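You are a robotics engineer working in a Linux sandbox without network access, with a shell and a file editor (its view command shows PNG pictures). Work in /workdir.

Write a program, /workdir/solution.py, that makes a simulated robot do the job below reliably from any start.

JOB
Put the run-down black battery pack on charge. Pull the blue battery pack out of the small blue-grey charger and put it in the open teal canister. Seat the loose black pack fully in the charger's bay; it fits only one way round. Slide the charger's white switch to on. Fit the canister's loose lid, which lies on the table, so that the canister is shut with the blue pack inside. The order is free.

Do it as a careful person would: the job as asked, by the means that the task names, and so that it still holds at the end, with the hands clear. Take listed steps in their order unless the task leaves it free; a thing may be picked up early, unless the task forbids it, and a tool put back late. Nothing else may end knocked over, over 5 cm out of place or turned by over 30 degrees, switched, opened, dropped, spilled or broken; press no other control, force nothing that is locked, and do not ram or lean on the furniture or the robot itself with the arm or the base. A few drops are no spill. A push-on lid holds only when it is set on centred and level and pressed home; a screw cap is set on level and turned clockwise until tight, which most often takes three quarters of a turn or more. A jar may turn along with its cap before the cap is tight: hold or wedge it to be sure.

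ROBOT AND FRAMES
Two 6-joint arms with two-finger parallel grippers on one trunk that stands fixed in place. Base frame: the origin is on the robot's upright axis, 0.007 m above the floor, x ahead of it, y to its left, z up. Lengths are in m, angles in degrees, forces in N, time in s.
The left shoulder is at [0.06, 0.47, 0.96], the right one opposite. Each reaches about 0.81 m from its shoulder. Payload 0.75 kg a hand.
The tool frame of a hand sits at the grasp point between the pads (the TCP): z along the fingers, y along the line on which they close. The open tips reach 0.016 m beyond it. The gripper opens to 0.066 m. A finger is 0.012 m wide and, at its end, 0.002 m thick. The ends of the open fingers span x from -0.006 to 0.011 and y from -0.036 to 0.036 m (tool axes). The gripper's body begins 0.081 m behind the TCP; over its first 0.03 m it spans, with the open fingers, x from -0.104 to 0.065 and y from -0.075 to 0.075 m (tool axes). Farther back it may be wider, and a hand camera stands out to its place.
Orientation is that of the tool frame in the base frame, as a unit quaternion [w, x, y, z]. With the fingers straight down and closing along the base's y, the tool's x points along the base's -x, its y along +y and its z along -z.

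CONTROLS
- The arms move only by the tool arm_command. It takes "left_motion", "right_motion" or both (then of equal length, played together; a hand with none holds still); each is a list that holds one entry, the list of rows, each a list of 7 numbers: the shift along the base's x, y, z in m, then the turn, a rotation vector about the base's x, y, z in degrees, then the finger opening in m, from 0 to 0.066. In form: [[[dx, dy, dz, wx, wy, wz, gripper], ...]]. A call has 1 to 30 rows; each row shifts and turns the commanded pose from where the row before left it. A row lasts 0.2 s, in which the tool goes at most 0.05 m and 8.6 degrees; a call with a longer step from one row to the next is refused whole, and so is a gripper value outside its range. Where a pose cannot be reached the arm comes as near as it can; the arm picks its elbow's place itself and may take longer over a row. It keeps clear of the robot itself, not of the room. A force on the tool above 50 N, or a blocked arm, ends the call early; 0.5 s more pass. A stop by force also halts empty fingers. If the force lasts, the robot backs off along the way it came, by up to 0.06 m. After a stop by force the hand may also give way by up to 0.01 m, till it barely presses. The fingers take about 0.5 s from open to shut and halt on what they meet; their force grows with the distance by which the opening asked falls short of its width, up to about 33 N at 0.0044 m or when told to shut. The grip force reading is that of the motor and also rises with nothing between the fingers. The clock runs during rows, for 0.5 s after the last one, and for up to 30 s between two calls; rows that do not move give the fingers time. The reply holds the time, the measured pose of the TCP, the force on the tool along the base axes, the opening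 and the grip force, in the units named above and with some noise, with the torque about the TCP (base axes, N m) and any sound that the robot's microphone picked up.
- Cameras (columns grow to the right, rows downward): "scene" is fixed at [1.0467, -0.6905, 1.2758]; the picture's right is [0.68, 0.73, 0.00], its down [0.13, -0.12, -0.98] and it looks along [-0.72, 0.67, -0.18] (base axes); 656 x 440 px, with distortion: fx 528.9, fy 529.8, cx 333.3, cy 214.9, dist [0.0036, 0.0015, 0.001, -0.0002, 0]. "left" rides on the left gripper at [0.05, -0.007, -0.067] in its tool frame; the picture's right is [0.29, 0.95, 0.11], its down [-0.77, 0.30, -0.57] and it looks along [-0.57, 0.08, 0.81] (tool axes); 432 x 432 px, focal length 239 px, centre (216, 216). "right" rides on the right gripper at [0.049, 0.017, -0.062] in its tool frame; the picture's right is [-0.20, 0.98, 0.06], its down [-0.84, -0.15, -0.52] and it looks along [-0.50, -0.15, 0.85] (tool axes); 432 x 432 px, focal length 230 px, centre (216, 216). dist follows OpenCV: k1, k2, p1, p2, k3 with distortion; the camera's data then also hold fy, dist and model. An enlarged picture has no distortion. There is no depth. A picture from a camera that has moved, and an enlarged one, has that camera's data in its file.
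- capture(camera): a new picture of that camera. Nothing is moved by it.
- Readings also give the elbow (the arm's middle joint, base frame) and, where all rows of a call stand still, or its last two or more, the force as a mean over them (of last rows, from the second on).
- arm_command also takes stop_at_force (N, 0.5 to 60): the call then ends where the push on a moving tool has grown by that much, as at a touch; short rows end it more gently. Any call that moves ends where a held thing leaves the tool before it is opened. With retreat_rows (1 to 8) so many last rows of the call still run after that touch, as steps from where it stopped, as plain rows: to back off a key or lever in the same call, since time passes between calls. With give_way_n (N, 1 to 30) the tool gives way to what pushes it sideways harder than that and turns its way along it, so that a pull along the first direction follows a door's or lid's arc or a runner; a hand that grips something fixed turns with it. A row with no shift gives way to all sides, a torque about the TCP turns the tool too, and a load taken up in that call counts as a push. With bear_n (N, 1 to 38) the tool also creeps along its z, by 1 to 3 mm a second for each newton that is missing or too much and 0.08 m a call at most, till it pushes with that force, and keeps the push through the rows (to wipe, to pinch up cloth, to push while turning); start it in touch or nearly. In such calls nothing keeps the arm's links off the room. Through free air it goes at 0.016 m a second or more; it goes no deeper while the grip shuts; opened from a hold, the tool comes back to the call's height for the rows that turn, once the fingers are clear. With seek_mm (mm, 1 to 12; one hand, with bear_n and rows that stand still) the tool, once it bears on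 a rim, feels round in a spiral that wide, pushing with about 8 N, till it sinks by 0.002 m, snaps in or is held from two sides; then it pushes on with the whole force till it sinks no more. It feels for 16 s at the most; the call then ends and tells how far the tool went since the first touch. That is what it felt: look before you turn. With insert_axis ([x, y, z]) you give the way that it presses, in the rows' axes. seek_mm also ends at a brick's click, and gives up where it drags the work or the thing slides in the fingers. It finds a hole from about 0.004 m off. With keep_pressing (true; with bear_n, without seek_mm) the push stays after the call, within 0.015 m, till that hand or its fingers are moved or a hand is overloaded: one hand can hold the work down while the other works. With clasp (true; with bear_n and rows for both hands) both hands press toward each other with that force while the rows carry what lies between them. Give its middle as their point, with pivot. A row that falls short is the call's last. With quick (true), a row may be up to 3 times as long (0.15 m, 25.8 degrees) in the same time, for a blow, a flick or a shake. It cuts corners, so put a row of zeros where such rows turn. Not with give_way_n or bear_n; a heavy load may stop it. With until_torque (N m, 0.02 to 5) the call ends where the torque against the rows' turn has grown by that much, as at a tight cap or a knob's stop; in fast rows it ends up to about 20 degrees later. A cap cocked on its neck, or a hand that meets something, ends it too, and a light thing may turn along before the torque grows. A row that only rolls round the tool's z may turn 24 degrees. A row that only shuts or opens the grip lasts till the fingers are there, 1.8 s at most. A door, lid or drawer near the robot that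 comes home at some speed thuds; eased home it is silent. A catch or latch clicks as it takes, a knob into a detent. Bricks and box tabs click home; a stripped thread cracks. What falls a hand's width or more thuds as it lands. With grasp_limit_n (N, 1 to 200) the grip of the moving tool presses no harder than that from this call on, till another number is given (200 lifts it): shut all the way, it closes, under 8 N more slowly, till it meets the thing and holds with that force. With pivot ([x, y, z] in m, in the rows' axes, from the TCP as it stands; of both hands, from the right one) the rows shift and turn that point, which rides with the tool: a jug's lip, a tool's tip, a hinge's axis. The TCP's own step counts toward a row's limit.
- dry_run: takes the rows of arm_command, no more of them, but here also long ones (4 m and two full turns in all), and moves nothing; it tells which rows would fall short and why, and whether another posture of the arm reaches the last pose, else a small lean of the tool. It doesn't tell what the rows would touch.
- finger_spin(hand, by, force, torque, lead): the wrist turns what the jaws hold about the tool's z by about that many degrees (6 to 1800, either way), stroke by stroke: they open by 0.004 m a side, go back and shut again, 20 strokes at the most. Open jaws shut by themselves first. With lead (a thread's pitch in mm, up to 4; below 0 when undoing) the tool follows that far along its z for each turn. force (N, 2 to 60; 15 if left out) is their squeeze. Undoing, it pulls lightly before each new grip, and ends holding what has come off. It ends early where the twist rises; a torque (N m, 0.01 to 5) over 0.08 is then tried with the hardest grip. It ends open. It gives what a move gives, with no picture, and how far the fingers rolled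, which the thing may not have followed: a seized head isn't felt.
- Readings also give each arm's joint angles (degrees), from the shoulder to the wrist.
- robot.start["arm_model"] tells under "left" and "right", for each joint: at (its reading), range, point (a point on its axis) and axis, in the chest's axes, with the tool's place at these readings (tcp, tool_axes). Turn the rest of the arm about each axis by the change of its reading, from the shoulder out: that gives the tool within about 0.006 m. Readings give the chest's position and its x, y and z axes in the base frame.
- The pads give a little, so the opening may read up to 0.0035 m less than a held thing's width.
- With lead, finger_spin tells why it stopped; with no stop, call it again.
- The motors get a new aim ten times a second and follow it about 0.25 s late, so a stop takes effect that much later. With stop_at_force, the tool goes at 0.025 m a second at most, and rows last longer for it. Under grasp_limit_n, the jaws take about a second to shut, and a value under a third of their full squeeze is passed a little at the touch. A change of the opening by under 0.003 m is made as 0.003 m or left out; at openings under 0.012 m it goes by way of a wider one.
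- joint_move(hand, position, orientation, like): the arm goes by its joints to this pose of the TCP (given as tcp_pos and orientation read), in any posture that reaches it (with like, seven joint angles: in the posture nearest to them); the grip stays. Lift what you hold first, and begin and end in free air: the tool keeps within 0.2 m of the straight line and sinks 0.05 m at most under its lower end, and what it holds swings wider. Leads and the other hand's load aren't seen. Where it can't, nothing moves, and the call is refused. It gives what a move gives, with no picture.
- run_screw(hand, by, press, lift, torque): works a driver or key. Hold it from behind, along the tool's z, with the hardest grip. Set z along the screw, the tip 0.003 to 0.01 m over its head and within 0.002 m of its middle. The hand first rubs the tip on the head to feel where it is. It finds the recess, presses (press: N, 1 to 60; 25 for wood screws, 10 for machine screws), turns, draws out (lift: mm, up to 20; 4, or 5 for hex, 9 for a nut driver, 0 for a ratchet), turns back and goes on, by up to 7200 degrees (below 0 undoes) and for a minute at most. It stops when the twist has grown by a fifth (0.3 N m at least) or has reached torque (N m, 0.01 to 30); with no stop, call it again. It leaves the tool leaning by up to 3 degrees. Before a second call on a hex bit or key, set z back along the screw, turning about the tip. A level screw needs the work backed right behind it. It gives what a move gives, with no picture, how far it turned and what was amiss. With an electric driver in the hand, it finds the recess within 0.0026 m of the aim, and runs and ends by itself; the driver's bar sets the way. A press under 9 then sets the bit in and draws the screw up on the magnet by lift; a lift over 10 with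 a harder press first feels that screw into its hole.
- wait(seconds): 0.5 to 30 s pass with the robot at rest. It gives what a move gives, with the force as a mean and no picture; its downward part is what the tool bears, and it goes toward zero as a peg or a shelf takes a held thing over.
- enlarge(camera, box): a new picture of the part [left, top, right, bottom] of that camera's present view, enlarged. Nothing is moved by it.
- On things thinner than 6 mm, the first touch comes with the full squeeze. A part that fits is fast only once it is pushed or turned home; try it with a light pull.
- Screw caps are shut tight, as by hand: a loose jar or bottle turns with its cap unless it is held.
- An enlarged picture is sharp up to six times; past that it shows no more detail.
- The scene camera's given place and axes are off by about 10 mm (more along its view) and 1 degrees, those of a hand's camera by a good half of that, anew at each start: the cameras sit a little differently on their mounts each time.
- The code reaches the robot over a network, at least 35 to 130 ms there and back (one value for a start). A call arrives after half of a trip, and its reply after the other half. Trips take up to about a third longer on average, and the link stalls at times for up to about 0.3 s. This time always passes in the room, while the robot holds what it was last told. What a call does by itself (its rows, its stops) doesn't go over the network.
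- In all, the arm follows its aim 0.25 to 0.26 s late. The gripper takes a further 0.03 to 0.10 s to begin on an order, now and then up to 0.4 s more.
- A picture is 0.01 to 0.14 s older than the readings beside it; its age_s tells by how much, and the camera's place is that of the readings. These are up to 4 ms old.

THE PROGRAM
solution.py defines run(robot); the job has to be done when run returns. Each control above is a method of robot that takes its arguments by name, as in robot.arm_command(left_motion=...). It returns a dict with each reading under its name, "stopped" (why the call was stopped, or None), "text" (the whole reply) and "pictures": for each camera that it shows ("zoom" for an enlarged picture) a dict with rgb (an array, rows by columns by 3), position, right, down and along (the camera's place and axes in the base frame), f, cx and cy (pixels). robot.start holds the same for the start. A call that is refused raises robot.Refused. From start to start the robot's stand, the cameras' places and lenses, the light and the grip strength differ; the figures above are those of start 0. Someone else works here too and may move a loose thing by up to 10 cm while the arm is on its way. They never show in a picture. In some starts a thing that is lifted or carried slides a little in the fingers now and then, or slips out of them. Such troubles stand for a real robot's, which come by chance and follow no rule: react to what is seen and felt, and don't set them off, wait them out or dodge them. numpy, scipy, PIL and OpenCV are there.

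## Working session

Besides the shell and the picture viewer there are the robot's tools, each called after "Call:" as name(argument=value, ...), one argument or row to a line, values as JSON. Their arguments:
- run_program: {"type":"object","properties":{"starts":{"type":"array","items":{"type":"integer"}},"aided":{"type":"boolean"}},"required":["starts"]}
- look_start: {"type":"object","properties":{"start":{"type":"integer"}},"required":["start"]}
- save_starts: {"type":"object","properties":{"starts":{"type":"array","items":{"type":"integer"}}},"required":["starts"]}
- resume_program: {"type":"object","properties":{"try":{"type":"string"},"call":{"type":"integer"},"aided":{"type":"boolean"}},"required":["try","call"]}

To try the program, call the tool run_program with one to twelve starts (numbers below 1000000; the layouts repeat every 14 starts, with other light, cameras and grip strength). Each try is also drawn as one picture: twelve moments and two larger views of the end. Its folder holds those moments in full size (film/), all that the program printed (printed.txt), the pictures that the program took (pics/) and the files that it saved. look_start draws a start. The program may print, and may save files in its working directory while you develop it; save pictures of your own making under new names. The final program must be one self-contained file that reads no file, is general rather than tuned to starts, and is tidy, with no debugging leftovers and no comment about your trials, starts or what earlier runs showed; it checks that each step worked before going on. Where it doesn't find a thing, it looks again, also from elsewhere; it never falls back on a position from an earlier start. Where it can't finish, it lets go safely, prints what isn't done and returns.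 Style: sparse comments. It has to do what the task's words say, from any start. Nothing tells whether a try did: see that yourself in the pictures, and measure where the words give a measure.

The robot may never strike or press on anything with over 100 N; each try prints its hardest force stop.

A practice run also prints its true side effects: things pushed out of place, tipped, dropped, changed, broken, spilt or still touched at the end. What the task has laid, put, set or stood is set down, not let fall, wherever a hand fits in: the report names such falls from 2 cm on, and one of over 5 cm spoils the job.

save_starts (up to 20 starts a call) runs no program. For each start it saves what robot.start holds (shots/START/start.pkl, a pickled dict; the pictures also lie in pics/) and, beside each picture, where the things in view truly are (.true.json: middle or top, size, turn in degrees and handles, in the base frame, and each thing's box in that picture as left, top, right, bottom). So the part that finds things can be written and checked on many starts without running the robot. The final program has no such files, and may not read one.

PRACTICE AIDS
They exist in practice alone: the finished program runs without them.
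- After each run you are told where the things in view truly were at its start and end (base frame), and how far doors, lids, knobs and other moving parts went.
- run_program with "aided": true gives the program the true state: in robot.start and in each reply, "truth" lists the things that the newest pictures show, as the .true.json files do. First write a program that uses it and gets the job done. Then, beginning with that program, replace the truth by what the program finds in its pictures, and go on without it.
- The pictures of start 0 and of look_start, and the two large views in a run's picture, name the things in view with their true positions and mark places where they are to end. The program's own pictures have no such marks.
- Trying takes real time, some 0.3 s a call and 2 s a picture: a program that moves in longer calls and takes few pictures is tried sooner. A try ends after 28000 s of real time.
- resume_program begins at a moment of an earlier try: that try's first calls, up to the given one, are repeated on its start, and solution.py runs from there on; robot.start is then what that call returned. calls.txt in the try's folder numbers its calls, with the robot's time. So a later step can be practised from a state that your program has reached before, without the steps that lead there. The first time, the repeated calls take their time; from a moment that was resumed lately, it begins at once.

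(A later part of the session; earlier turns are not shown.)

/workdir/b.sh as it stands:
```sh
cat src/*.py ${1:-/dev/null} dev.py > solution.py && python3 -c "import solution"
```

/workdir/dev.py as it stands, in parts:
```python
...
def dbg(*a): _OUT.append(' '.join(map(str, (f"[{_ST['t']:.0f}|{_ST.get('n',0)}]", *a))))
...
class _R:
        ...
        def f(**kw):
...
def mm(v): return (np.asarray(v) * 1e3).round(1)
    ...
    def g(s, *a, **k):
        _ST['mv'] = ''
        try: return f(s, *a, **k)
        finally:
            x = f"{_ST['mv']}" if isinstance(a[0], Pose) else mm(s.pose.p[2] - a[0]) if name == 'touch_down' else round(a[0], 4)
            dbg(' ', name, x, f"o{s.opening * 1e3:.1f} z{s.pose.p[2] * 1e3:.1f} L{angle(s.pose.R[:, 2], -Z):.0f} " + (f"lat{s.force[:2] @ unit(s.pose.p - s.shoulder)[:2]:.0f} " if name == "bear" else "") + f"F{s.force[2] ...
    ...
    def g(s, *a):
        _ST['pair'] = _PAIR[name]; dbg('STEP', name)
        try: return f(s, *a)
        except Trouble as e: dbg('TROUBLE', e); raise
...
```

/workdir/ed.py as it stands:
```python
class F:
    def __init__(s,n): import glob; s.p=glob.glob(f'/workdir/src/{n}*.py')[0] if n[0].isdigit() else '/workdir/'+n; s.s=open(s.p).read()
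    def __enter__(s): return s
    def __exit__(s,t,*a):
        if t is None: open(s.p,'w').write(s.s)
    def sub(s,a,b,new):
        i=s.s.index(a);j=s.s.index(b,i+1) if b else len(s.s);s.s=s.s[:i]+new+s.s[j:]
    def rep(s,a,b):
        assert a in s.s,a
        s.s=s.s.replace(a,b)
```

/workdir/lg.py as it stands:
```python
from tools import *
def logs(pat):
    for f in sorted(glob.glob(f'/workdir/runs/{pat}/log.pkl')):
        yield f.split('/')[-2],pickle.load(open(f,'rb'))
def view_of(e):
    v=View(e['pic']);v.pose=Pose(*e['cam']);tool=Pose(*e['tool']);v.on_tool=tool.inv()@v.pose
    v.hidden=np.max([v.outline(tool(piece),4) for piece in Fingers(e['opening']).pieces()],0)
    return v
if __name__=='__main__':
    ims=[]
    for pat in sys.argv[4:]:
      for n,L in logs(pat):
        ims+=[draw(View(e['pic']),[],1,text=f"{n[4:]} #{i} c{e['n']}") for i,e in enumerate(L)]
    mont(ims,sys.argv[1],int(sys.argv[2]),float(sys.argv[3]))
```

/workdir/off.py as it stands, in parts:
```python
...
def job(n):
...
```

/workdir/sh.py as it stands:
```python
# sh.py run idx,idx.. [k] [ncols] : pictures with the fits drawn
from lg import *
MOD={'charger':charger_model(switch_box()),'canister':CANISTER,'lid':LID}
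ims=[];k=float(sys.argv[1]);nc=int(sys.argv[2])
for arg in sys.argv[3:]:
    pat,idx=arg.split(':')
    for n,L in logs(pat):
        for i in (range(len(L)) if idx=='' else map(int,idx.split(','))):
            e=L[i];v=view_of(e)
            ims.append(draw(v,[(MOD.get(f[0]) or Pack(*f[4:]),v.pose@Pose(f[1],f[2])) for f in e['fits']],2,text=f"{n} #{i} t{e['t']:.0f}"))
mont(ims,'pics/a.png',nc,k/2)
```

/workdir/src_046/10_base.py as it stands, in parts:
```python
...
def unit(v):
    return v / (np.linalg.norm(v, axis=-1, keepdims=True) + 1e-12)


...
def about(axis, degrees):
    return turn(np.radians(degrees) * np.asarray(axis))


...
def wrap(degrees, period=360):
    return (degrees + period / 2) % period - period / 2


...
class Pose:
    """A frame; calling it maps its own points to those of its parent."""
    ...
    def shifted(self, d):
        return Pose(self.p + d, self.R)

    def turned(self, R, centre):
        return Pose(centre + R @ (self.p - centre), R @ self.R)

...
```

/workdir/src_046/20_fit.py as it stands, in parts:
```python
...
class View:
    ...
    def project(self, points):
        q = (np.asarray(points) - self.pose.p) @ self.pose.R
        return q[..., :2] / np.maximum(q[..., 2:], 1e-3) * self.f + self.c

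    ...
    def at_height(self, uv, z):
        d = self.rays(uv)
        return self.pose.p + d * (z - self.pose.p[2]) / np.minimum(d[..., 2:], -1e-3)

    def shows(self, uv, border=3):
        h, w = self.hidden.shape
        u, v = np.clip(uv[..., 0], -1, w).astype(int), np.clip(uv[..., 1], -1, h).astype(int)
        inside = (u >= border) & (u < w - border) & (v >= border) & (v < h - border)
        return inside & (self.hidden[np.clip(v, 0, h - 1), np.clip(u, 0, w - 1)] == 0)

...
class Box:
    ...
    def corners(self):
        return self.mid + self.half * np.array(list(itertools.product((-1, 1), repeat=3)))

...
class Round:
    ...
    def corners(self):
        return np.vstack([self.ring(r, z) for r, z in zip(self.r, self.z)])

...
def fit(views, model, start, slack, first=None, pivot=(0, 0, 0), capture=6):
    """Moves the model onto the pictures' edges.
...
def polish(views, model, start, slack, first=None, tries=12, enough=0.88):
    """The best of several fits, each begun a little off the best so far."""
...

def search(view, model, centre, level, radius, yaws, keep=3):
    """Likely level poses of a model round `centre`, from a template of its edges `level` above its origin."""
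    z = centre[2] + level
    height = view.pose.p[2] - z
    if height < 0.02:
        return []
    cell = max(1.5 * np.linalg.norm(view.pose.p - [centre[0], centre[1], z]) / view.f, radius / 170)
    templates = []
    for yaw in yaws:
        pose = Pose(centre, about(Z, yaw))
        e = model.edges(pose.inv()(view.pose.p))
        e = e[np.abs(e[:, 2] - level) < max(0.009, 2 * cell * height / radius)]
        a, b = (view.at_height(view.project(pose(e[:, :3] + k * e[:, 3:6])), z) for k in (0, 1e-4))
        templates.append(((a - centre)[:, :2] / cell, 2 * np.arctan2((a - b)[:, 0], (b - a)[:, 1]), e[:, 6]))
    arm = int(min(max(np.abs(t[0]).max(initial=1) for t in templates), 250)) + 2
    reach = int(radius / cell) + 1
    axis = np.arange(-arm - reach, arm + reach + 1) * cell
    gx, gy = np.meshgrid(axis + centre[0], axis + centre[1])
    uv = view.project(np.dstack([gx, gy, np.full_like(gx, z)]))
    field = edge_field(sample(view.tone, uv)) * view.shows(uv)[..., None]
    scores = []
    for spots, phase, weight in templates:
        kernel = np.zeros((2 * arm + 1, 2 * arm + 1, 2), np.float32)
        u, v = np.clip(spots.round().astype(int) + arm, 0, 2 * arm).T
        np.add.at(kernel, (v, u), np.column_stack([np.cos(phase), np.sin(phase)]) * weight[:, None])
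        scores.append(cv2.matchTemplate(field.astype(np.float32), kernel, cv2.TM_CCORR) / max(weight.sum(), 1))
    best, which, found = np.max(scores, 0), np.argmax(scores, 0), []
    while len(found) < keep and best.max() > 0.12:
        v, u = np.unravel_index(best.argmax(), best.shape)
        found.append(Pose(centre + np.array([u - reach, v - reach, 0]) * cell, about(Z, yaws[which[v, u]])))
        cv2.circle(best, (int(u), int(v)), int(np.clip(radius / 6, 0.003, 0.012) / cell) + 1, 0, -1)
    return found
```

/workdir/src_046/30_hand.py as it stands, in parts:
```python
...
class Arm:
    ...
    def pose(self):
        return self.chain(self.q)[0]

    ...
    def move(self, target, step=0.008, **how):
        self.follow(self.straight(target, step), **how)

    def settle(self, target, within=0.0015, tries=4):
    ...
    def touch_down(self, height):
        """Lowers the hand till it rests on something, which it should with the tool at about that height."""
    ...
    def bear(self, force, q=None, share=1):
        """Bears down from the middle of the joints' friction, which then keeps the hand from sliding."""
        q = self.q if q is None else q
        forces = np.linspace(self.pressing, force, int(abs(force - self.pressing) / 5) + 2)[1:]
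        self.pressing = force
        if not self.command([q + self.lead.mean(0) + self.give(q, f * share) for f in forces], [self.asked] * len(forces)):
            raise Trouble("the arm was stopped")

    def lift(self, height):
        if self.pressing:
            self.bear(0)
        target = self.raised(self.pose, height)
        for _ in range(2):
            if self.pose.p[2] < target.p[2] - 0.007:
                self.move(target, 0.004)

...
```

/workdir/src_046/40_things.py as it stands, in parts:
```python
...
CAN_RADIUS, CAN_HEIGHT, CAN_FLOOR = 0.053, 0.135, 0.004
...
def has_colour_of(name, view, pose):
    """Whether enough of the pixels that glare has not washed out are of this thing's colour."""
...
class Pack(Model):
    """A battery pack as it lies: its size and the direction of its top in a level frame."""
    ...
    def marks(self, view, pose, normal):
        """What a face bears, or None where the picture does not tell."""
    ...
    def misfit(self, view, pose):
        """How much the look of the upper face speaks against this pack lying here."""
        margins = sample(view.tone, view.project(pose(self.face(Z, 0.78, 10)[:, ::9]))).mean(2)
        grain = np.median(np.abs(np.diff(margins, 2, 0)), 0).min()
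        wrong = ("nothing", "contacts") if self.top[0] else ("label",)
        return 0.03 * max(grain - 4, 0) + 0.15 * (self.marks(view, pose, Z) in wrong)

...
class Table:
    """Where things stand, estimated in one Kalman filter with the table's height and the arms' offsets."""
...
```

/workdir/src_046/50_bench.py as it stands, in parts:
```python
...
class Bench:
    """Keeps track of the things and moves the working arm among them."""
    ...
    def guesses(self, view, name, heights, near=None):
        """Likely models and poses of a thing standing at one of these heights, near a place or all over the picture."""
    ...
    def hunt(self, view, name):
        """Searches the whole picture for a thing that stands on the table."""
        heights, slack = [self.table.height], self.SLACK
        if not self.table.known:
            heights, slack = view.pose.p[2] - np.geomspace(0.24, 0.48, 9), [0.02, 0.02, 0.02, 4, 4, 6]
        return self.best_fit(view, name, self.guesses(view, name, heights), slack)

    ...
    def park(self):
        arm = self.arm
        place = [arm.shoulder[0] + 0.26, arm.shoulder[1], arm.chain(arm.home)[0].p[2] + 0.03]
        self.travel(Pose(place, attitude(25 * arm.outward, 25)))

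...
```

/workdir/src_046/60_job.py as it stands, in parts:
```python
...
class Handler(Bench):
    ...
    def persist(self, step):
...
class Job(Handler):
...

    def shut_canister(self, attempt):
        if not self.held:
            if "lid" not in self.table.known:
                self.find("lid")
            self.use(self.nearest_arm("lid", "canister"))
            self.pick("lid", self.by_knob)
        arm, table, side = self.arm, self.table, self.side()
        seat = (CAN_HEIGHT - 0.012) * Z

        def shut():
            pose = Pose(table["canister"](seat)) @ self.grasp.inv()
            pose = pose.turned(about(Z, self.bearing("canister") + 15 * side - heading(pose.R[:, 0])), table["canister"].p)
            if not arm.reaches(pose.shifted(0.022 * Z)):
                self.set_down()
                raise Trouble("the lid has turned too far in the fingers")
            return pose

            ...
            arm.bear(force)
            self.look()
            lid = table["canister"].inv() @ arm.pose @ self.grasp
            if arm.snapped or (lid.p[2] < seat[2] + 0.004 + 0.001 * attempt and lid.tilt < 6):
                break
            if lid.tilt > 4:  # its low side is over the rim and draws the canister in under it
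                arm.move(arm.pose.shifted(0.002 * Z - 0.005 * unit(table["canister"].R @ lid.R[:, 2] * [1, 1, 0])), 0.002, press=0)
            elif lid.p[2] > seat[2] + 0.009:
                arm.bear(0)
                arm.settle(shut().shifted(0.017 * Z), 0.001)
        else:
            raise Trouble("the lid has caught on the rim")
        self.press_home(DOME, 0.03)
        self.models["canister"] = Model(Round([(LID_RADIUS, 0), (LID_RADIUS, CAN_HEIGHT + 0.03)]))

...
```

View /workdir/pics/a.png

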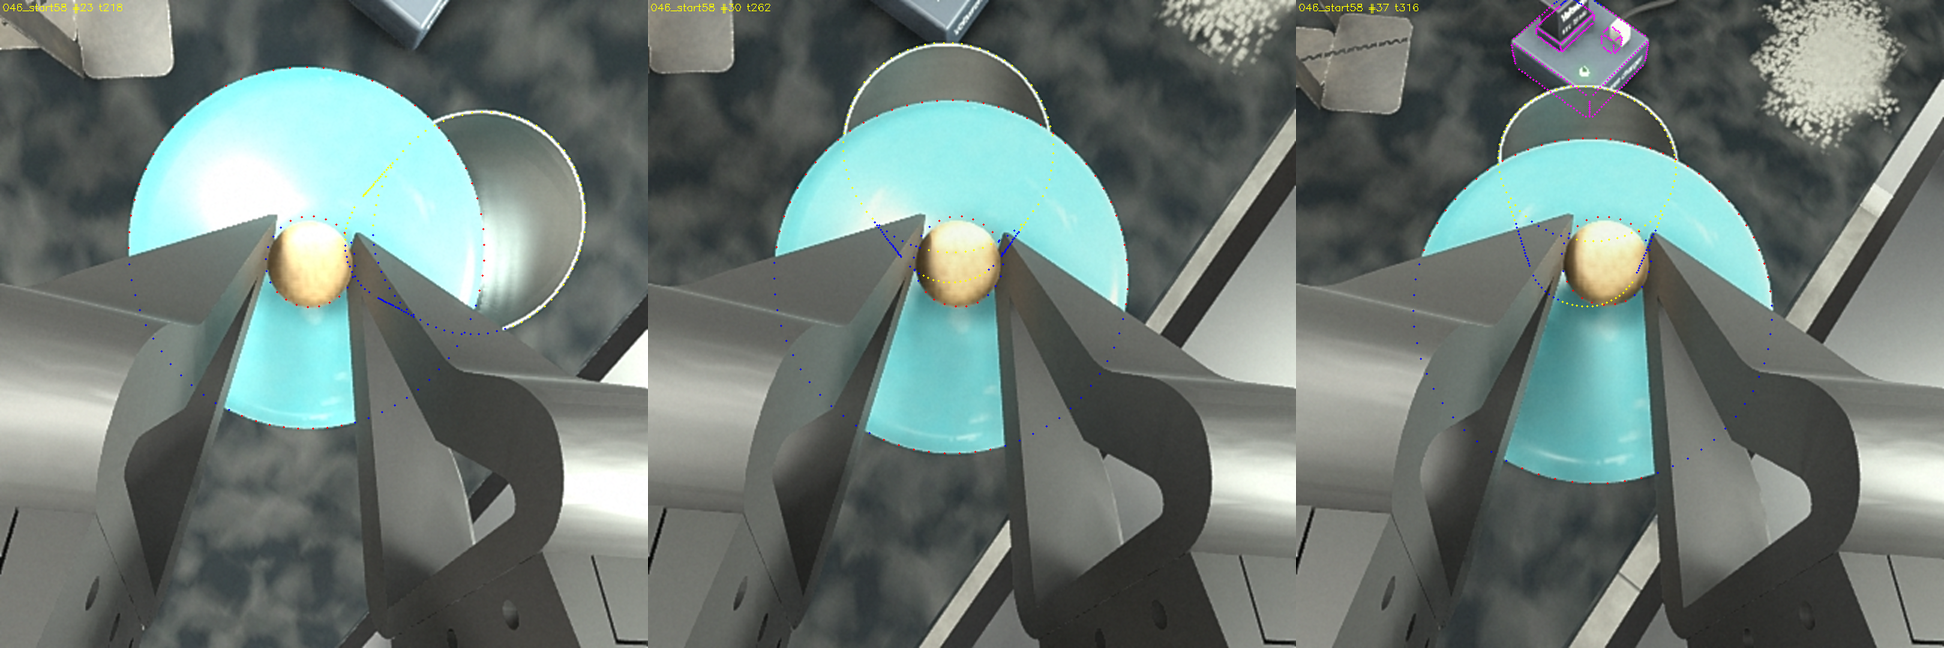

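```bash
cd /workdir && python3 - <<'E'
from ed import F
with F('60') as f:
    f.rep('''    def shut_canister(self, attempt):''','''    def hook_lid(self, shut):
        """Dips the lid's near side over the rim and draws it against the canister's wall, which centres it."""
        arm, mouth = self.arm, self.table["canister"](CAN_HEIGHT * Z)
        ahead = unit(shut.R[:, 0] * [1, 1, 0])
        tilted = shut.shifted(0.012 * Z).turned(about(np.cross(ahead, Z), 10), mouth).shifted(-0.008 * ahead)
        arm.lift(0.012)
        arm.settle(tilted.shifted(0.012 * Z))
        arm.touch_down(tilted.p[2])
        arm.move(arm.pose.shifted(0.012 * ahead), 0.0015, press=3)
        arm.move(arm.pose.turned(shut.R @ arm.pose.R.T, mouth - CAN_RADIUS * ahead), 0.002, press=3)

    def shut_canister(self, attempt):''')
    f.rep('''                arm.bear(0)
                arm.settle(shut().shifted(0.017 * Z), 0.001)
''','''                self.hook_lid(shut())
''')
E
cat > x_lid.py <<'E'

def run(robot):
    j = Job(robot); j.persist(j.survey)
    rng = np.random.default_rng(int(robot.start['pictures']['scene']['rgb'].sum()) % 100000)
    bias = about(Z, rng.uniform(0, 360)) @ X * 0.006; get = Table.__getitem__
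    dbg('TROUBLE bias', mm(bias))
    look = Bench.look
    def look2(s, *a, **k):
        Table.__getitem__ = get
        try: return look(s, *a, **k)
        finally: Table.__getitem__ = lambda t, n: get(t, n).shifted(bias) if n == 'canister' else get(t, n)
    Bench.look = look2
    j.persist(j.shut_canister); j.park()
E
./b.sh x_lid.py
```

```text
(no output)
```

Call:
run_program(
  starts=[52,53,56,58,61],
  aided=true,
)

```text
start 52: the program ran to its end; ended at 108 s after 57 calls; force stops 0; side effects: none; picture: runs/047_start52/film.png
truly, at the start (base frame, m): battery charger middle [0.551, -0.164, 0.925], turned -91.0 degrees; blue battery pack middle [0.571, -0.164, 0.955], turned -91.0 degrees; canister middle [0.413, -0.002, 0.974], turned -91.0 degrees; black battery pack middle [0.377, -0.254, 0.921], turned -74.0 degrees; charger bay top [0.571, -0.164, 0.94], turned -91.0 degrees; charger switch middle [0.523, -0.175, 0.943], slid to 0.0 (shut 0.0, open 0.014); battery charger cord middle [0.535, -0.378, 0.918]; battery charger plug middle [0.596, -0.485, 0.946], turned -91.0 degrees; wooden word sign middle [0.612, 0.628, 0.954], turned -38.0 degrees
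truly, at the end (base frame, m): battery charger middle [0.551, -0.164, 0.925], turned -91.0 degrees; blue battery pack middle [0.571, -0.164, 0.955], turned -91.0 degrees; canister middle [0.416, -0.005, 0.974], turned -90.0 degrees; black battery pack middle [0.377, -0.254, 0.921], turned -74.0 degrees; charger bay top [0.571, -0.164, 0.94], turned -91.0 degrees; charger switch middle [0.523, -0.175, 0.943], slid to 0.0 (shut 0.0, open 0.014); battery charger cord middle [0.535, -0.378, 0.918]; battery charger plug middle [0.596, -0.485, 0.946], turned -91.0 degrees; wooden word sign middle [0.612, 0.628, 0.954], turned -38.0 degrees
truly, parts that move: charger switch slides from 0 (shut) to 14 (open) mm: 0 at the start, 0 to 0 on the way, 0 at the end

start 53: the program ran to its end; ended at 85 s after 44 calls; force stops 0; side effects: none; picture: runs/047_start53/film.png
truly, at the start (base frame, m): battery charger middle [0.616, -0.27, 0.915], turned -97.0 degrees; blue battery pack middle [0.636, -0.272, 0.945], turned -97.0 degrees; canister middle [0.496, -0.094, 0.964], turned -97.0 degrees; black battery pack middle [0.441, -0.31, 0.911], turned -96.0 degrees; charger bay top [0.636, -0.272, 0.93], turned -97.0 degrees; charger switch middle [0.587, -0.278, 0.933], slid to 0.0 (shut 0.0, open 0.014); wooden word sign middle [0.681, 0.46, 0.944], turned -48.0 degrees
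truly, at the end (base frame, m): battery charger middle [0.616, -0.27, 0.915], turned -97.0 degrees; blue battery pack middle [0.636, -0.272, 0.945], turned -97.0 degrees; canister middle [0.502, -0.089, 0.964], turned -94.0 degrees; black battery pack middle [0.441, -0.31, 0.911], turned -96.0 degrees; charger bay top [0.636, -0.272, 0.93], turned -97.0 degrees; charger switch middle [0.587, -0.278, 0.933], slid to 0.0 (shut 0.0, open 0.014); battery charger cord middle [0.578, -0.48, 0.908]; wooden word sign middle [0.681, 0.46, 0.944], turned -48.0 degrees
truly, parts that move: charger switch slides from 0 (shut) to 14 (open) mm: 0 at the start, 0 to 0 on the way, 0 at the end; pig spring turns from -25 (shut) to 25 (open) degrees: -0 at the start, -0 to -0 on the way, -0 at the end; yellow pig body turns from -22 (shut) to 22 (open) degrees: 0 at the start, 0 to 0 on the way, 0 at the end

start 56: the program ran to its end; ended at 115 s after 54 calls; force stops 0; side effects: none; picture: runs/047_start56/film.png
truly, at the start (base frame, m): battery charger middle [0.597, 0.165, 0.912], turned -95.0 degrees; blue battery pack middle [0.617, 0.164, 0.941], turned -95.0 degrees; canister middle [0.471, 0.337, 0.96], turned -95.0 degrees; black battery pack middle [0.389, 0.108, 0.908], turned -112.0 degrees; charger bay top [0.617, 0.164, 0.927], turned -95.0 degrees; charger switch middle [0.568, 0.156, 0.93], slid to 0.0 (shut 0.0, open 0.014)
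truly, at the end (base frame, m): battery charger middle [0.597, 0.165, 0.912], turned -95.0 degrees; blue battery pack middle [0.617, 0.164, 0.941], turned -95.0 degrees; canister middle [0.471, 0.337, 0.96], turned -95.0 degrees; black battery pack middle [0.389, 0.108, 0.908], turned -112.0 degrees; charger bay top [0.617, 0.164, 0.927], turned -95.0 degrees; charger switch middle [0.568, 0.156, 0.93], slid to 0.0 (shut 0.0, open 0.014); lid middle [0.471, 0.337, 1.036], turned -113.0 degrees
truly, parts that move: charger switch slides from 0 (shut) to 14 (open) mm: 0 at the start, 0 to 0 on the way, 0 at the end

start 58: the program ran to its end; ended at 125 s after 57 calls; force stops 0; side effects: none; picture: runs/047_start58/film.png
truly, at the start (base frame, m): battery charger middle [0.574, -0.164, 0.916], turned -90.0 degrees; blue battery pack middle [0.594, -0.164, 0.945], turned -90.0 degrees; canister middle [0.433, -0.004, 0.964], turned -90.0 degrees; black battery pack middle [0.38, -0.26, 0.912], turned -107.0 degrees; charger bay top [0.594, -0.164, 0.931], turned -90.0 degrees; charger switch middle [0.546, -0.176, 0.934], slid to 0.0 (shut 0.0, open 0.014); battery charger cord middle [0.561, -0.378, 0.909]; battery charger plug middle [0.625, -0.484, 0.937], turned -90.0 degrees; wooden word sign middle [0.642, 0.596, 0.943], turned -68.0 degrees
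truly, at the end (base frame, m): battery charger middle [0.574, -0.164, 0.916], turned -90.0 degrees; blue battery pack middle [0.594, -0.164, 0.945], turned -90.0 degrees; canister middle [0.436, -0.01, 0.964], turned -89.0 degrees; black battery pack middle [0.38, -0.26, 0.912], turned -107.0 degrees; charger bay top [0.594, -0.164, 0.931], turned -90.0 degrees; charger switch middle [0.546, -0.176, 0.934], slid to 0.0 (shut 0.0, open 0.014); battery charger cord middle [0.561, -0.378, 0.909]; battery charger plug middle [0.625, -0.484, 0.937], turned -90.0 degrees; wooden word sign middle [0.642, 0.596, 0.943], turned -68.0 degrees
truly, parts that move: charger switch slides from 0 (shut) to 14 (open) mm: 0 at the start, 0 to 0 on the way, 0 at the end; pig spring turns from -25 (shut) to 25 (open) degrees: -0 at the start, -0 to -0 on the way, -0 at the end; yellow pig body turns from -22 (shut) to 22 (open) degrees: 0 at the start, 0 to 0 on the way, 0 at the end

start 61: the program ran to its end; ended at 123 s after 54 calls; force stops 0; side effects: none; picture: runs/047_start61/film.png
truly, at the start (base frame, m): battery charger middle [0.611, 0.121, 0.916], turned -84.0 degrees; blue battery pack middle [0.631, 0.124, 0.945], turned -84.0 degrees; canister middle [0.454, 0.265, 0.964], turned -84.0 degrees; black battery pack middle [0.438, 0.0, 0.912], turned -71.0 degrees; charger bay top [0.631, 0.124, 0.931], turned -84.0 degrees; charger switch middle [0.584, 0.106, 0.934], slid to 0.0 (shut 0.0, open 0.014); lid middle [0.599, 0.345, 0.919], turned -60.0 degrees
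truly, at the end (base frame, m): battery charger middle [0.611, 0.121, 0.916], turned -84.0 degrees; blue battery pack middle [0.631, 0.124, 0.945], turned -84.0 degrees; canister middle [0.462, 0.263, 0.964], turned -84.0 degrees; black battery pack middle [0.438, 0.0, 0.912], turned -71.0 degrees; charger bay top [0.631, 0.124, 0.931], turned -84.0 degrees; charger switch middle [0.584, 0.106, 0.934], slid to 0.0 (shut 0.0, open 0.014); lid middle [0.462, 0.263, 1.04], turned -62.0 degrees
truly, parts that move: charger switch slides from 0 (shut) to 14 (open) mm: 0 at the start, 0 to 0 on the way, 0 at the end; yellow pig body turns from -22 (shut) to 22 (open) degrees: 0 at the start, 0 to 0 on the way, 0 at the end
```

```bash
cd /workdir && for d in runs/047*; do echo == $d; grep -a "bias" $d/dbg.txt; sed -n '/HELD/,$p' $d/dbg.txt | grep -av "look#\|lift\|bear 0 \|grip 0.03" | tr -s ' ' | sed 's/@.*//; s/yaw [-0-9]* //; s/ o[0-9.]* z[0-9.]*//; s/^\[[0-9]*|//' | cut -c1-100 | head -34; done
```

```text
== runs/047_start52
[31|15] TROUBLE bias [4.2 4.2 0. ]
35] settle [ 1 0 -3][ 0 1 -2][-2 1 0][-1 1 2] L33 F-12 [ 5 4 99] tilt 1/0 
36] touch_down 12.5 L35 F12 [ 4 3 89] tilt 1/0 
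37] bear 6 L34 lat-9 F-3 [ 3 3 89] tilt 1/0 
42] settle [-2 -1 0][0 0 1] L43 F-6 [ 1 12 101] tilt 9/0 
44] touch_down 0.6 L43 F7 [-1 10 89] tilt 8/0 
45] pressmove 3 [-0.4 -0.7 -5.3] o20.3 L42.6 F[-14. 16. -9.] [ 0 2 83] tilt 7/0 
46] !! heard: snap
46] pressmove 3 [-0.2 -0.2 2.5] o20.3 L32.5 F[-8. 12. -1.] [ 0 -1 76] tilt 1/0 
48] touch_down -1.2 L33 F8 [ 0 0 76] tilt 0/0 
49] bear 10 L33 lat8 F11 [ 0 0 75] tilt 0/0 
51] bear 4 L33 lat-9 F-4 [ 0 0 75] tilt 0/0 
55] grip 0.066 L33 F-13 [ 0 0 75] tilt 0/0 
57] cpu 11.8 pics 14
== runs/047_start53
[20|9] TROUBLE bias [2.3 5.6 0. ]
23] settle [0 0 1] L50 F4 [ 0 6 97] tilt 0/0 
24] touch_down 12.1 L52 F16 [ 2 7 88] tilt 3/0 
25] bear 6 L52 lat6 F4 [ 2 7 88] tilt 3/0 
30] settle [ 0 -1 2][-1 0 1] L64 F-1 [-10 0 100] tilt 9/0 
31] touch_down 4.1 L64 F8 [-11 0 92] tilt 10/0 
32] pressmove 3 [-0.7 -0. -1.5] o20.0 L64.0 F[-12. -11. 1.] [-6 1 90] tilt 8/0 
33] pressmove 3 [-0.7 1.5 7.9] o20.0 L55.0 F[-11. -9. 2.] [-2 3 88] tilt 2/0 
34] touch_down 8.7 L56 F10 [-1 3 85] tilt 5/1 
35] bear 10 L55 lat-3 F1 [-1 1 79] tilt 5/0 
37] bear 14 L55 lat2 F9 [-1 1 78] tilt 4/0 
38] !! heard: snap
38] bear 22 L55 lat-3 F13 [ 0 0 75] tilt 1/0 
39] bear 4 L55 lat-8 F-3 [ 0 0 75] tilt 0/0 
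43] grip 0.066 L55 F-8 [ 0 0 75] tilt 0/0 
44] cpu 11.1 pics 11
== runs/047_start56
[43|23] TROUBLE bias [4.9 3.5 0. ]
41] settle [ 0 -1 -2][ 0 -1 -2][ 0 -1 -1][-2 -1 0] L30 F7 [ 4 2 97] tilt 0/0 
43] !! heard: snap
44] touch_down -0.8 L31 F18 [ 1 1 76] tilt 2/1 
45] bear 6 L31 lat9 F10 [ 2 1 76] tilt 2/1 
47] bear 4 L31 lat-3 F-0 [ 2 1 76] tilt 2/1 
51] grip 0.066 L31 F-4 [ 0 0 76] tilt 0/0 
54] cpu 13.1 pics 17
== runs/047_start58
[19|9] TROUBLE bias [ 0.5 -6.   0. ]
33] settle [-1 -1 -1][ 0 0 -1] L30 F5 [-2 -7 96] tilt 1/0 
34] touch_down 14.1 L32 F16 [-1 -7 90] tilt 1/0 
35] bear 6 L32 lat-0 F3 [-1 -7 90] tilt 1/0 
40] settle [-1 0 2][1 1 0] L42 F5 [ -6 4 100] tilt 10/0 
44] touch_down -5.5 L42 F14 [-2 4 83] tilt 9/0 
45] pressmove 3 [ 0.9 1.9 -2. ] o19.8 L42.3 F[-15. 16. -5.] [-1 1 81] tilt 6/0 
46] !! heard: snap
46] pressmove 3 [ 0.7 -0.6 5.7] o19.8 L32.2 F[-16. 19. -5.] [ 0 -1 75] tilt 1/1 
48] touch_down -0.6 L33 F9 [ 0 0 76] tilt 0/0 
49] bear 10 L33 lat-2 F5 [ 0 0 76] tilt 0/0 
51] bear 4 L33 lat-20 F-10 [ 0 0 76] tilt 0/0 
55] grip 0.066 L33 F-14 [ 0 0 76] tilt 0/0 
57] cpu 9.9 pics 12
== runs/047_start61
[41|17] TROUBLE bias [5.6 2.1 0. ]
32] settle [0 0 0] L30 F6 [ 5 0 95] tilt 1/0 
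33] touch_down 13.4 L33 F20 [ 7 0 88] tilt 4/0 
34] bear 6 L33 lat12 F14 [ 7 0 88] tilt 4/0 
38] settle [0 0 0] L45 F4 [-3 9 98] tilt 9/0 
40] touch_down -0.3 L46 F10 [-6 8 85] tilt 10/0 
41] pressmove 3 [ 0. 0.8 -1.9] o19.7 L45.5 F[-11. 5. -5.] [-2 3 84] tilt 10/0 
42] !! heard: snap
42] pressmove 3 [-1.4 -0. 3.1] o19.7 L35.3 F[-10. 6. -2.] [ 0 0 75] tilt 1/0 
44] touch_down 0.5 L36 F16 [ 0 0 76] tilt 0/0 
45] bear 10 L36 lat10 F14 [ 0 0 76] tilt 0/0 
47] bear 4 L36 lat2 F0 [ 0 0 76] tilt 0/0 
51] grip 0.066 L36 F-8 [ 0 0 76] tilt 0/0 
54] cpu 18.7 pics 15
```

```bash
cd /workdir; ./b.sh; python3 sh.py 1 4 046_start61:3,4,5,6,7,8,17,18; grep -a "look#.*black" runs/046_start61/dbg.txt | tr -s ' ' | cut -c1-140 | tail -6;  awk -F'[|\\]]' '$2>=28 && $2<=56' runs/046_start56/dbg.txt | tr -s ' ' | sed 's/@.*//' | cut -c1-110
```

```text
[30|13] look#6 black : canis 0.90/8[ -3 -13 -6]
[35|15] look#7 black : black 0.82/1[-12 -14 -6]
[42|17] look#8 black : black 0.82/-1[ -7 -23 -2] PERCH t16
[145|69] look#19 canis : HELD 0.88 d[ 0. -0. -0.1] r[-0.1 0.7 0.1] tilt 1/2 canis 1.00/0[-7 -6 -2] black 0.87/4[-11 -10 -3]
[160|77] look#20 canis : canis 0.99/0[-8 -8 -3] black 0.89/0[-11 -9 -3]
[166|79] look#21 black : black 0.94/10[-12 -5 -3]
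[58|29] settle [ 1 -1 3][ 1 -1 3][0 0 0] o60.1 z945.6 L34 F3 [20 1 29] yaw 0 tilt 0/0 
[59|30] grip 0 o41.1 z944.9 L34 F1 [20 1 29] yaw 0 tilt 0/0 
[60|31] grip 0.0446 o44.2 z945.0 L34 F1 [20 0 29] yaw 0 tilt 0/0 
[63|33] touch_down 0.2 o44.2 z938.4 L34 F11 [20 0 29] yaw 0 tilt 0/0 
[65|34] bear 24 o44.2 z938.4 L34 lat24 F23 [20 0 29] yaw 0 tilt 0/0 
[66|35] !! heard: pop
[66|35] grip 0 o41.1 z938.3 L34 F24 [20 1 30] yaw 0 tilt 1/0 
[67|36] !! heard: snap
[67|36] pressmove 20 [ 1.6 0.1 -0.2] o41.1 L32.1 F[-17. 11. 13.] [20 0 29] yaw 0 tilt 2/1 
[68|37] pressmove 20 [ 2.1 -0.2 0.1] o41.1 L30.1 F[-21. 12. 12.] [21 1 29] yaw 0 tilt 3/3 
[69|38] pressmove 20 [ 2.8 -0.5 0.1] o41.1 L27.9 F[-21. 14. 12.] [23 0 28] yaw 0 tilt 6/5 
[73|40] TROUBLE the blue pack does not come out
[75|41] grip 0.0471 o47.3 z938.4 L34 F-6 [20 0 30] yaw 0 tilt 0/0 
[77|42] lift 0.03 o47.3 z969.6 L34 F-10 [20 0 30] yaw 0 tilt 0/0 
[79|43] grip 0.066 o66.0 z969.5 L34 F0 [20 0 30] yaw 0 tilt 0/0 
[79|43] STEP pull_blue
[80|45] look#13 charg : charg 0.89/8[5 1 0]
[83|47] settle [-1 1 -1] o58.8 z943.7 L34 F3 [20 0 30] yaw 0 tilt 0/0 
[85|48] grip 0 o41.1 z943.7 L34 F0 [20 0 30] yaw 0 tilt 0/0 
[86|49] grip 0.0446 o44.2 z943.1 L34 F-9 [20 0 30] yaw 0 tilt 0/0 
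[88|51] touch_down -0.3 o44.2 z937.7 L34 F3 [20 0 30] yaw 0 tilt 0/0 
[90|52] bear 28 o44.2 z937.9 L34 lat11 F21 [19 -1 30] yaw 0 tilt 0/0 
[92|53] grip 0 o41.1 z937.9 L34 F23 [20 -1 30] yaw 0 tilt 0/0 
[92|54] !! heard: pop
[92|54] pressmove 24 [-0.6 0.8 -0.2] o41.6 L31.4 F[-20. 12. 13.] [20 -1 31] yaw 0 tilt 3/0 
[96|56] lift 0.009 o41.6 z951.8 L31 F-9 [21 0 45] yaw 0 tilt 3/0 
```

View /workdir/pics/a.png

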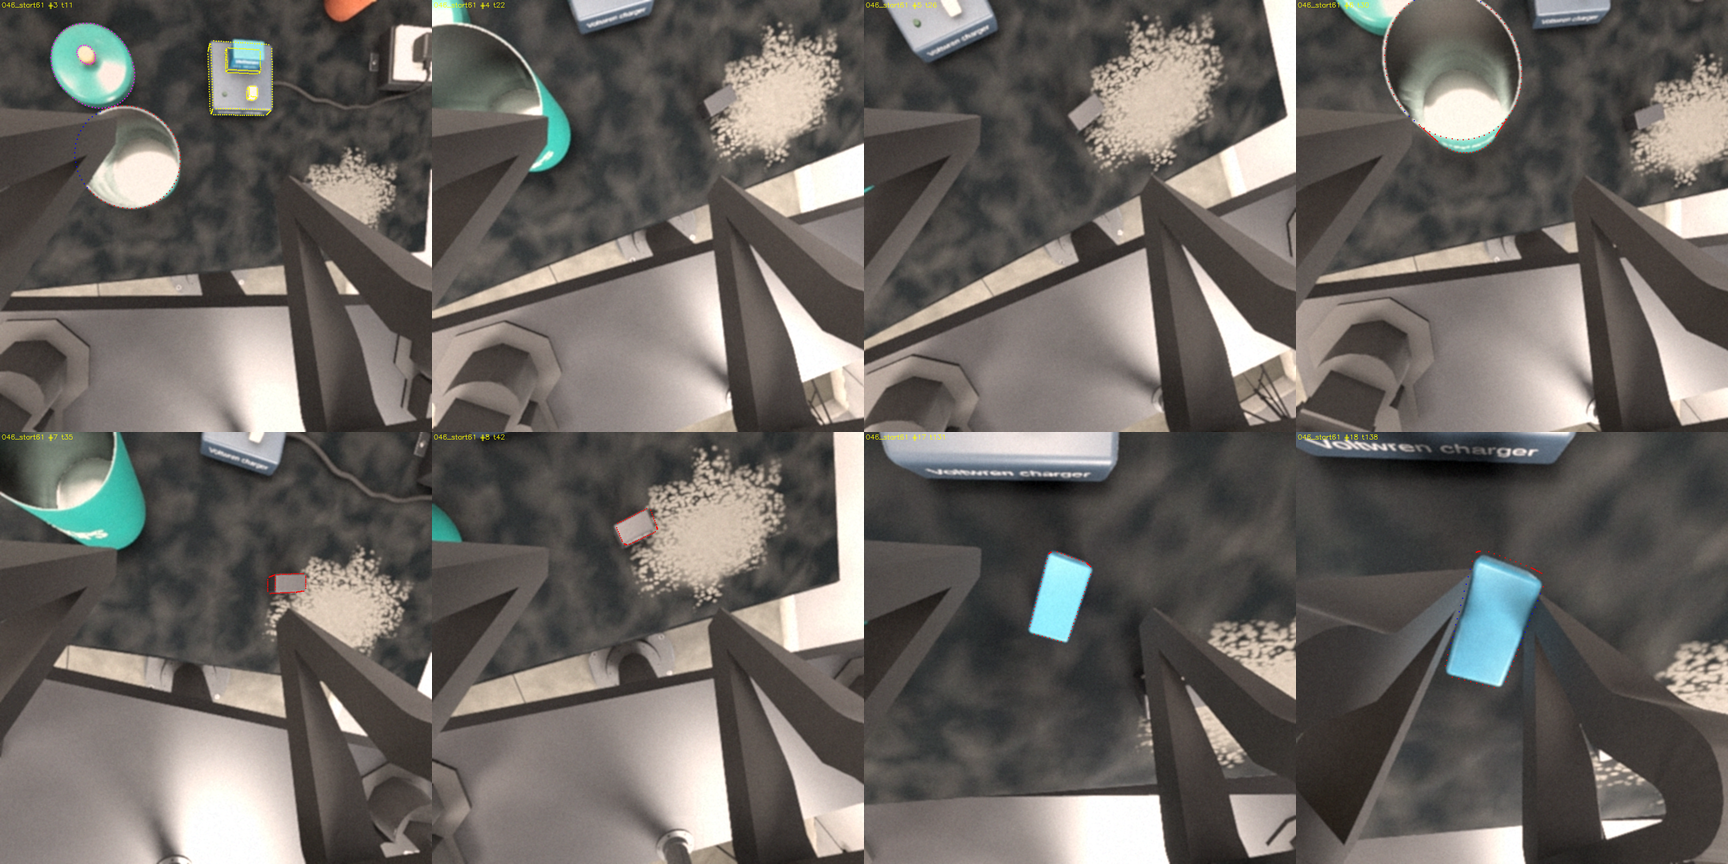

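```bash
cd /workdir && cat > t30.py <<'E'
from off import *
from lg import logs, view_of
for n,L in logs('046_start61'):
    j=job(61%14)
    for i in (4,5,6,7,8):
        e=L[i];v=view_of(e);t=[t for t in e['truth'] if t['name']=='black battery pack'][0]
        j.table.state[0]=t['foot_top_z'][0]-0.003
        G=j.guesses(v,'black pack',[j.table.height])
        out=[]
        for k,(m,p) in enumerate(G):
            if np.linalg.norm(p.p[:2]-t['centre'][:2])<0.04:
                f=fit(v,m,p,j.SLACK);g=polish(v,m,Pose(f.p,about(Z,f.yaw)),j.SLACK,f)
                out.append((k,((p.p-t['centre'])*1e3).round(),round(f.score,2),round(g.score,2),round(m.misfit(v,g),2),m.marks(v,g,Z),has_colour_of('black pack',v,g),round(g.tilt),round((g.p[2]-j.table.height)*1e3)))
        b=j.hunt(v,'black pack')
        print(i,len(G),out,b and (round(b.score,2),((b.p-t['centre'])*1e3).round()))
E
python3 t30.py
```

```text
4 6 [] None
5 6 [] None
6 6 [] None
7 6 [(1, array([-13., -14., -18.]), np.float64(0.8), np.float64(0.8), 0.0, 'nothing', np.True_, 0, -4)] (np.float64(0.8), array([-12., -15., -22.]))
8 6 [(0, array([-15., -11., -18.]), np.float64(0.66), np.float64(0.67), 0.0, 'nothing', np.True_, 1, -4)] None
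```

```bash
cd /workdir && cat > t31.py <<'E'
from off import *
from lg import logs, view_of
for n,L in logs('046_start61'):
    for i in (4,5,6,7,8):
        e=L[i];v=view_of(e);t=[t for t in e['truth'] if t['name']=='black battery pack'][0]
        h=t['foot_top_z'][0]-0.003;c=v.at_height(v.c*[1,.8],h);m=Pack()
        G=search(v,m,c,0.03,0.85*np.linalg.norm(c-v.pose.p),np.arange(-90,90,10),40)
        print(i,v.pose.p.round(2),[(round(p.p[0],2),round(p.p[1],2)) for p in G[:7]].__repr__().replace('np.float64',''))
        for k,p in enumerate(G):
            if np.linalg.norm(p.p[:2]-t['centre'][:2])<0.03:
                f=fit(v,m,p,Bench.SLACK);g=polish(v,m,Pose(f.p,about(Z,f.yaw)),Bench.SLACK,f);print('   rank',k,((p.p-t['centre'])*1e3).round(),round(f.score,2),round(g.score,2))
E
python3 t31.py
```

```text
4 [0.37 0.17 1.23] [((0.25), (0.31)), ((0.25), (0.17)), ((0.25), (0.16)), ((0.14), (0.38)), ((0.25), (0.33)), ((0.39), (-0.13)), ((0.32), (-0.06))]
   rank 10 [ -7.   1. -18.] 0.88 0.88
5 [0.38 0.08 1.22] [((0.26), (0.09)), ((0.55), (0.09)), ((0.25), (0.1)), ((0.25), (0.23)), ((0.56), (0.18)), ((0.25), (0.3)), ((0.26), (-0.16))]
   rank 8 [-11.   1. -18.] 0.72 0.72
   rank 29 [ 11.   9. -18.] 0.32 0.41
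6 [0.37 0.25 1.23] [((0.24), (0.36)), ((0.25), (0.31)), ((0.25), (0.3)), ((0.25), (0.33)), ((0.24), (0.34)), ((0.32), (-0.05)), ((0.25), (0.28))]
7 [0.36 0.12 1.22] [((0.26), (0.12)), ((0.42), (-0.01)), ((0.54), (0.08)), ((0.26), (0.16)), ((0.22), (-0.05)), ((0.26), (0.14)), ((0.23), (0.13))]
   rank 1 [-13. -14. -18.] 0.8 0.8
8 [0.34 0.03 1.22] [((0.42), (-0.01)), ((0.24), (0.06)), ((0.33), (-0.28)), ((0.25), (0.19)), ((0.25), (0.18)), ((0.28), (-0.19)), ((0.24), (-0.03))]
   rank 0 [-15. -11. -18.] 0.66 0.67
   rank 22 [ 13. -13. -18.] 0.28 0.38
   rank 25 [  9.   1. -18.] 0.22 0.34
```

```bash
cd /workdir && cat > t32.py <<'E'
from off import *
from lg import logs, view_of
import inspect
src=open('src/20_fit.py').read();src=src[src.index('def search('):]
a=src.index('    for spots, phase, weight in templates:');b=src.index('    best, which, found')
new='''    for spots, phase, weight, lengthwise in templates:
        u, v = np.clip(spots.round().astype(int) + arm, 0, 2 * arm).T
        halves = []
        for share in (weight * lengthwise, weight * ~lengthwise):
            kernel = np.zeros((2 * arm + 1, 2 * arm + 1, 2), np.float32)
            np.add.at(kernel, (v, u), np.column_stack([np.cos(phase), np.sin(phase)]) * share[:, None])
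            halves.append(cv2.matchTemplate(field.astype(np.float32), kernel, cv2.TM_CCORR) / max(share.sum(), 1))
        scores.append(W * np.min(halves, 0) + (1 - W) * np.max(halves, 0))
'''
s2=(src[:a]+new+src[b:]).replace('e[:, 6]))','e[:, 6], np.abs(e[:, 4]) > 0.7))').replace('def search','def search2')
exec(s2)
R=[]
for pat in ('038*','046*'):
  for n,L in logs(pat):
    last=None
    for i,e in enumerate(L[:24]):
        t=[t for t in e['truth'] if t['name']=='black battery pack']
        if not t or t[0]['tilt'] or e['opening']<0.06 or e['t']==last: continue
        last=e['t'];t=t[0];v=view_of(e);h=t['foot_top_z'][0];m=Pack()
        P=Pose([*t['centre'][:2],h],about(Z,t['yaw']+90))
        if h>0.92 or not v.shows(v.project(P(m.corners()*[1.5,1.3,1]))).all(): continue
        c=v.at_height(v.c*[1,.8],h);r=[]
        for f,W in ((search,0),(search2,0.5),(search2,0.75),(search2,0.9)):
            G=f(v,m,c,0.03,0.85*np.linalg.norm(c-v.pose.p),np.arange(-90,90,10),20)
            r.append(next((k for k,p in enumerate(G) if np.linalg.norm(p.p[:2]-P.p[:2])<0.025 and abs(wrap(p.yaw-P.yaw,180))<15),20))
        R.append(r)
        if max(r)>2: print(n,i,r)
R=np.array(R);print(len(R),[(R<k).mean(0).round(2) for k in (1,3,6,10)])
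E
time python3 t32.py
```

```text
038_start36 0 [8, 10, 13, 20]
038_start46 11 [20, 20, 20, 20]
038_start47 4 [20, 5, 2, 2]
038_start47 5 [20, 4, 3, 2]
038_start47 6 [11, 18, 5, 2]
038_start47 7 [2, 3, 0, 0]
038_start50 0 [2, 5, 8, 20]
038_start50 3 [3, 4, 8, 9]
038_start51 0 [20, 20, 20, 20]
046_start52 2 [3, 2, 2, 2]
046_start52 14 [20, 20, 20, 20]
046_start54 11 [20, 20, 20, 20]
046_start56 0 [7, 7, 5, 5]
046_start56 5 [3, 1, 1, 2]
046_start58 11 [20, 20, 20, 20]
046_start61 4 [20, 11, 4, 6]
046_start61 5 [20, 17, 12, 20]
046_start61 6 [20, 20, 20, 20]
046_start61 7 [2, 4, 5, 3]
72 [array([0.56, 0.57, 0.56, 0.58]), array([0.78, 0.76, 0.79, 0.82]), array([0.82, 0.85, 0.86, 0.85]), array([0.85, 0.86, 0.89, 0.88])]
real	1m54.905s
user	1m54.141s
sys	0m0.842s
```

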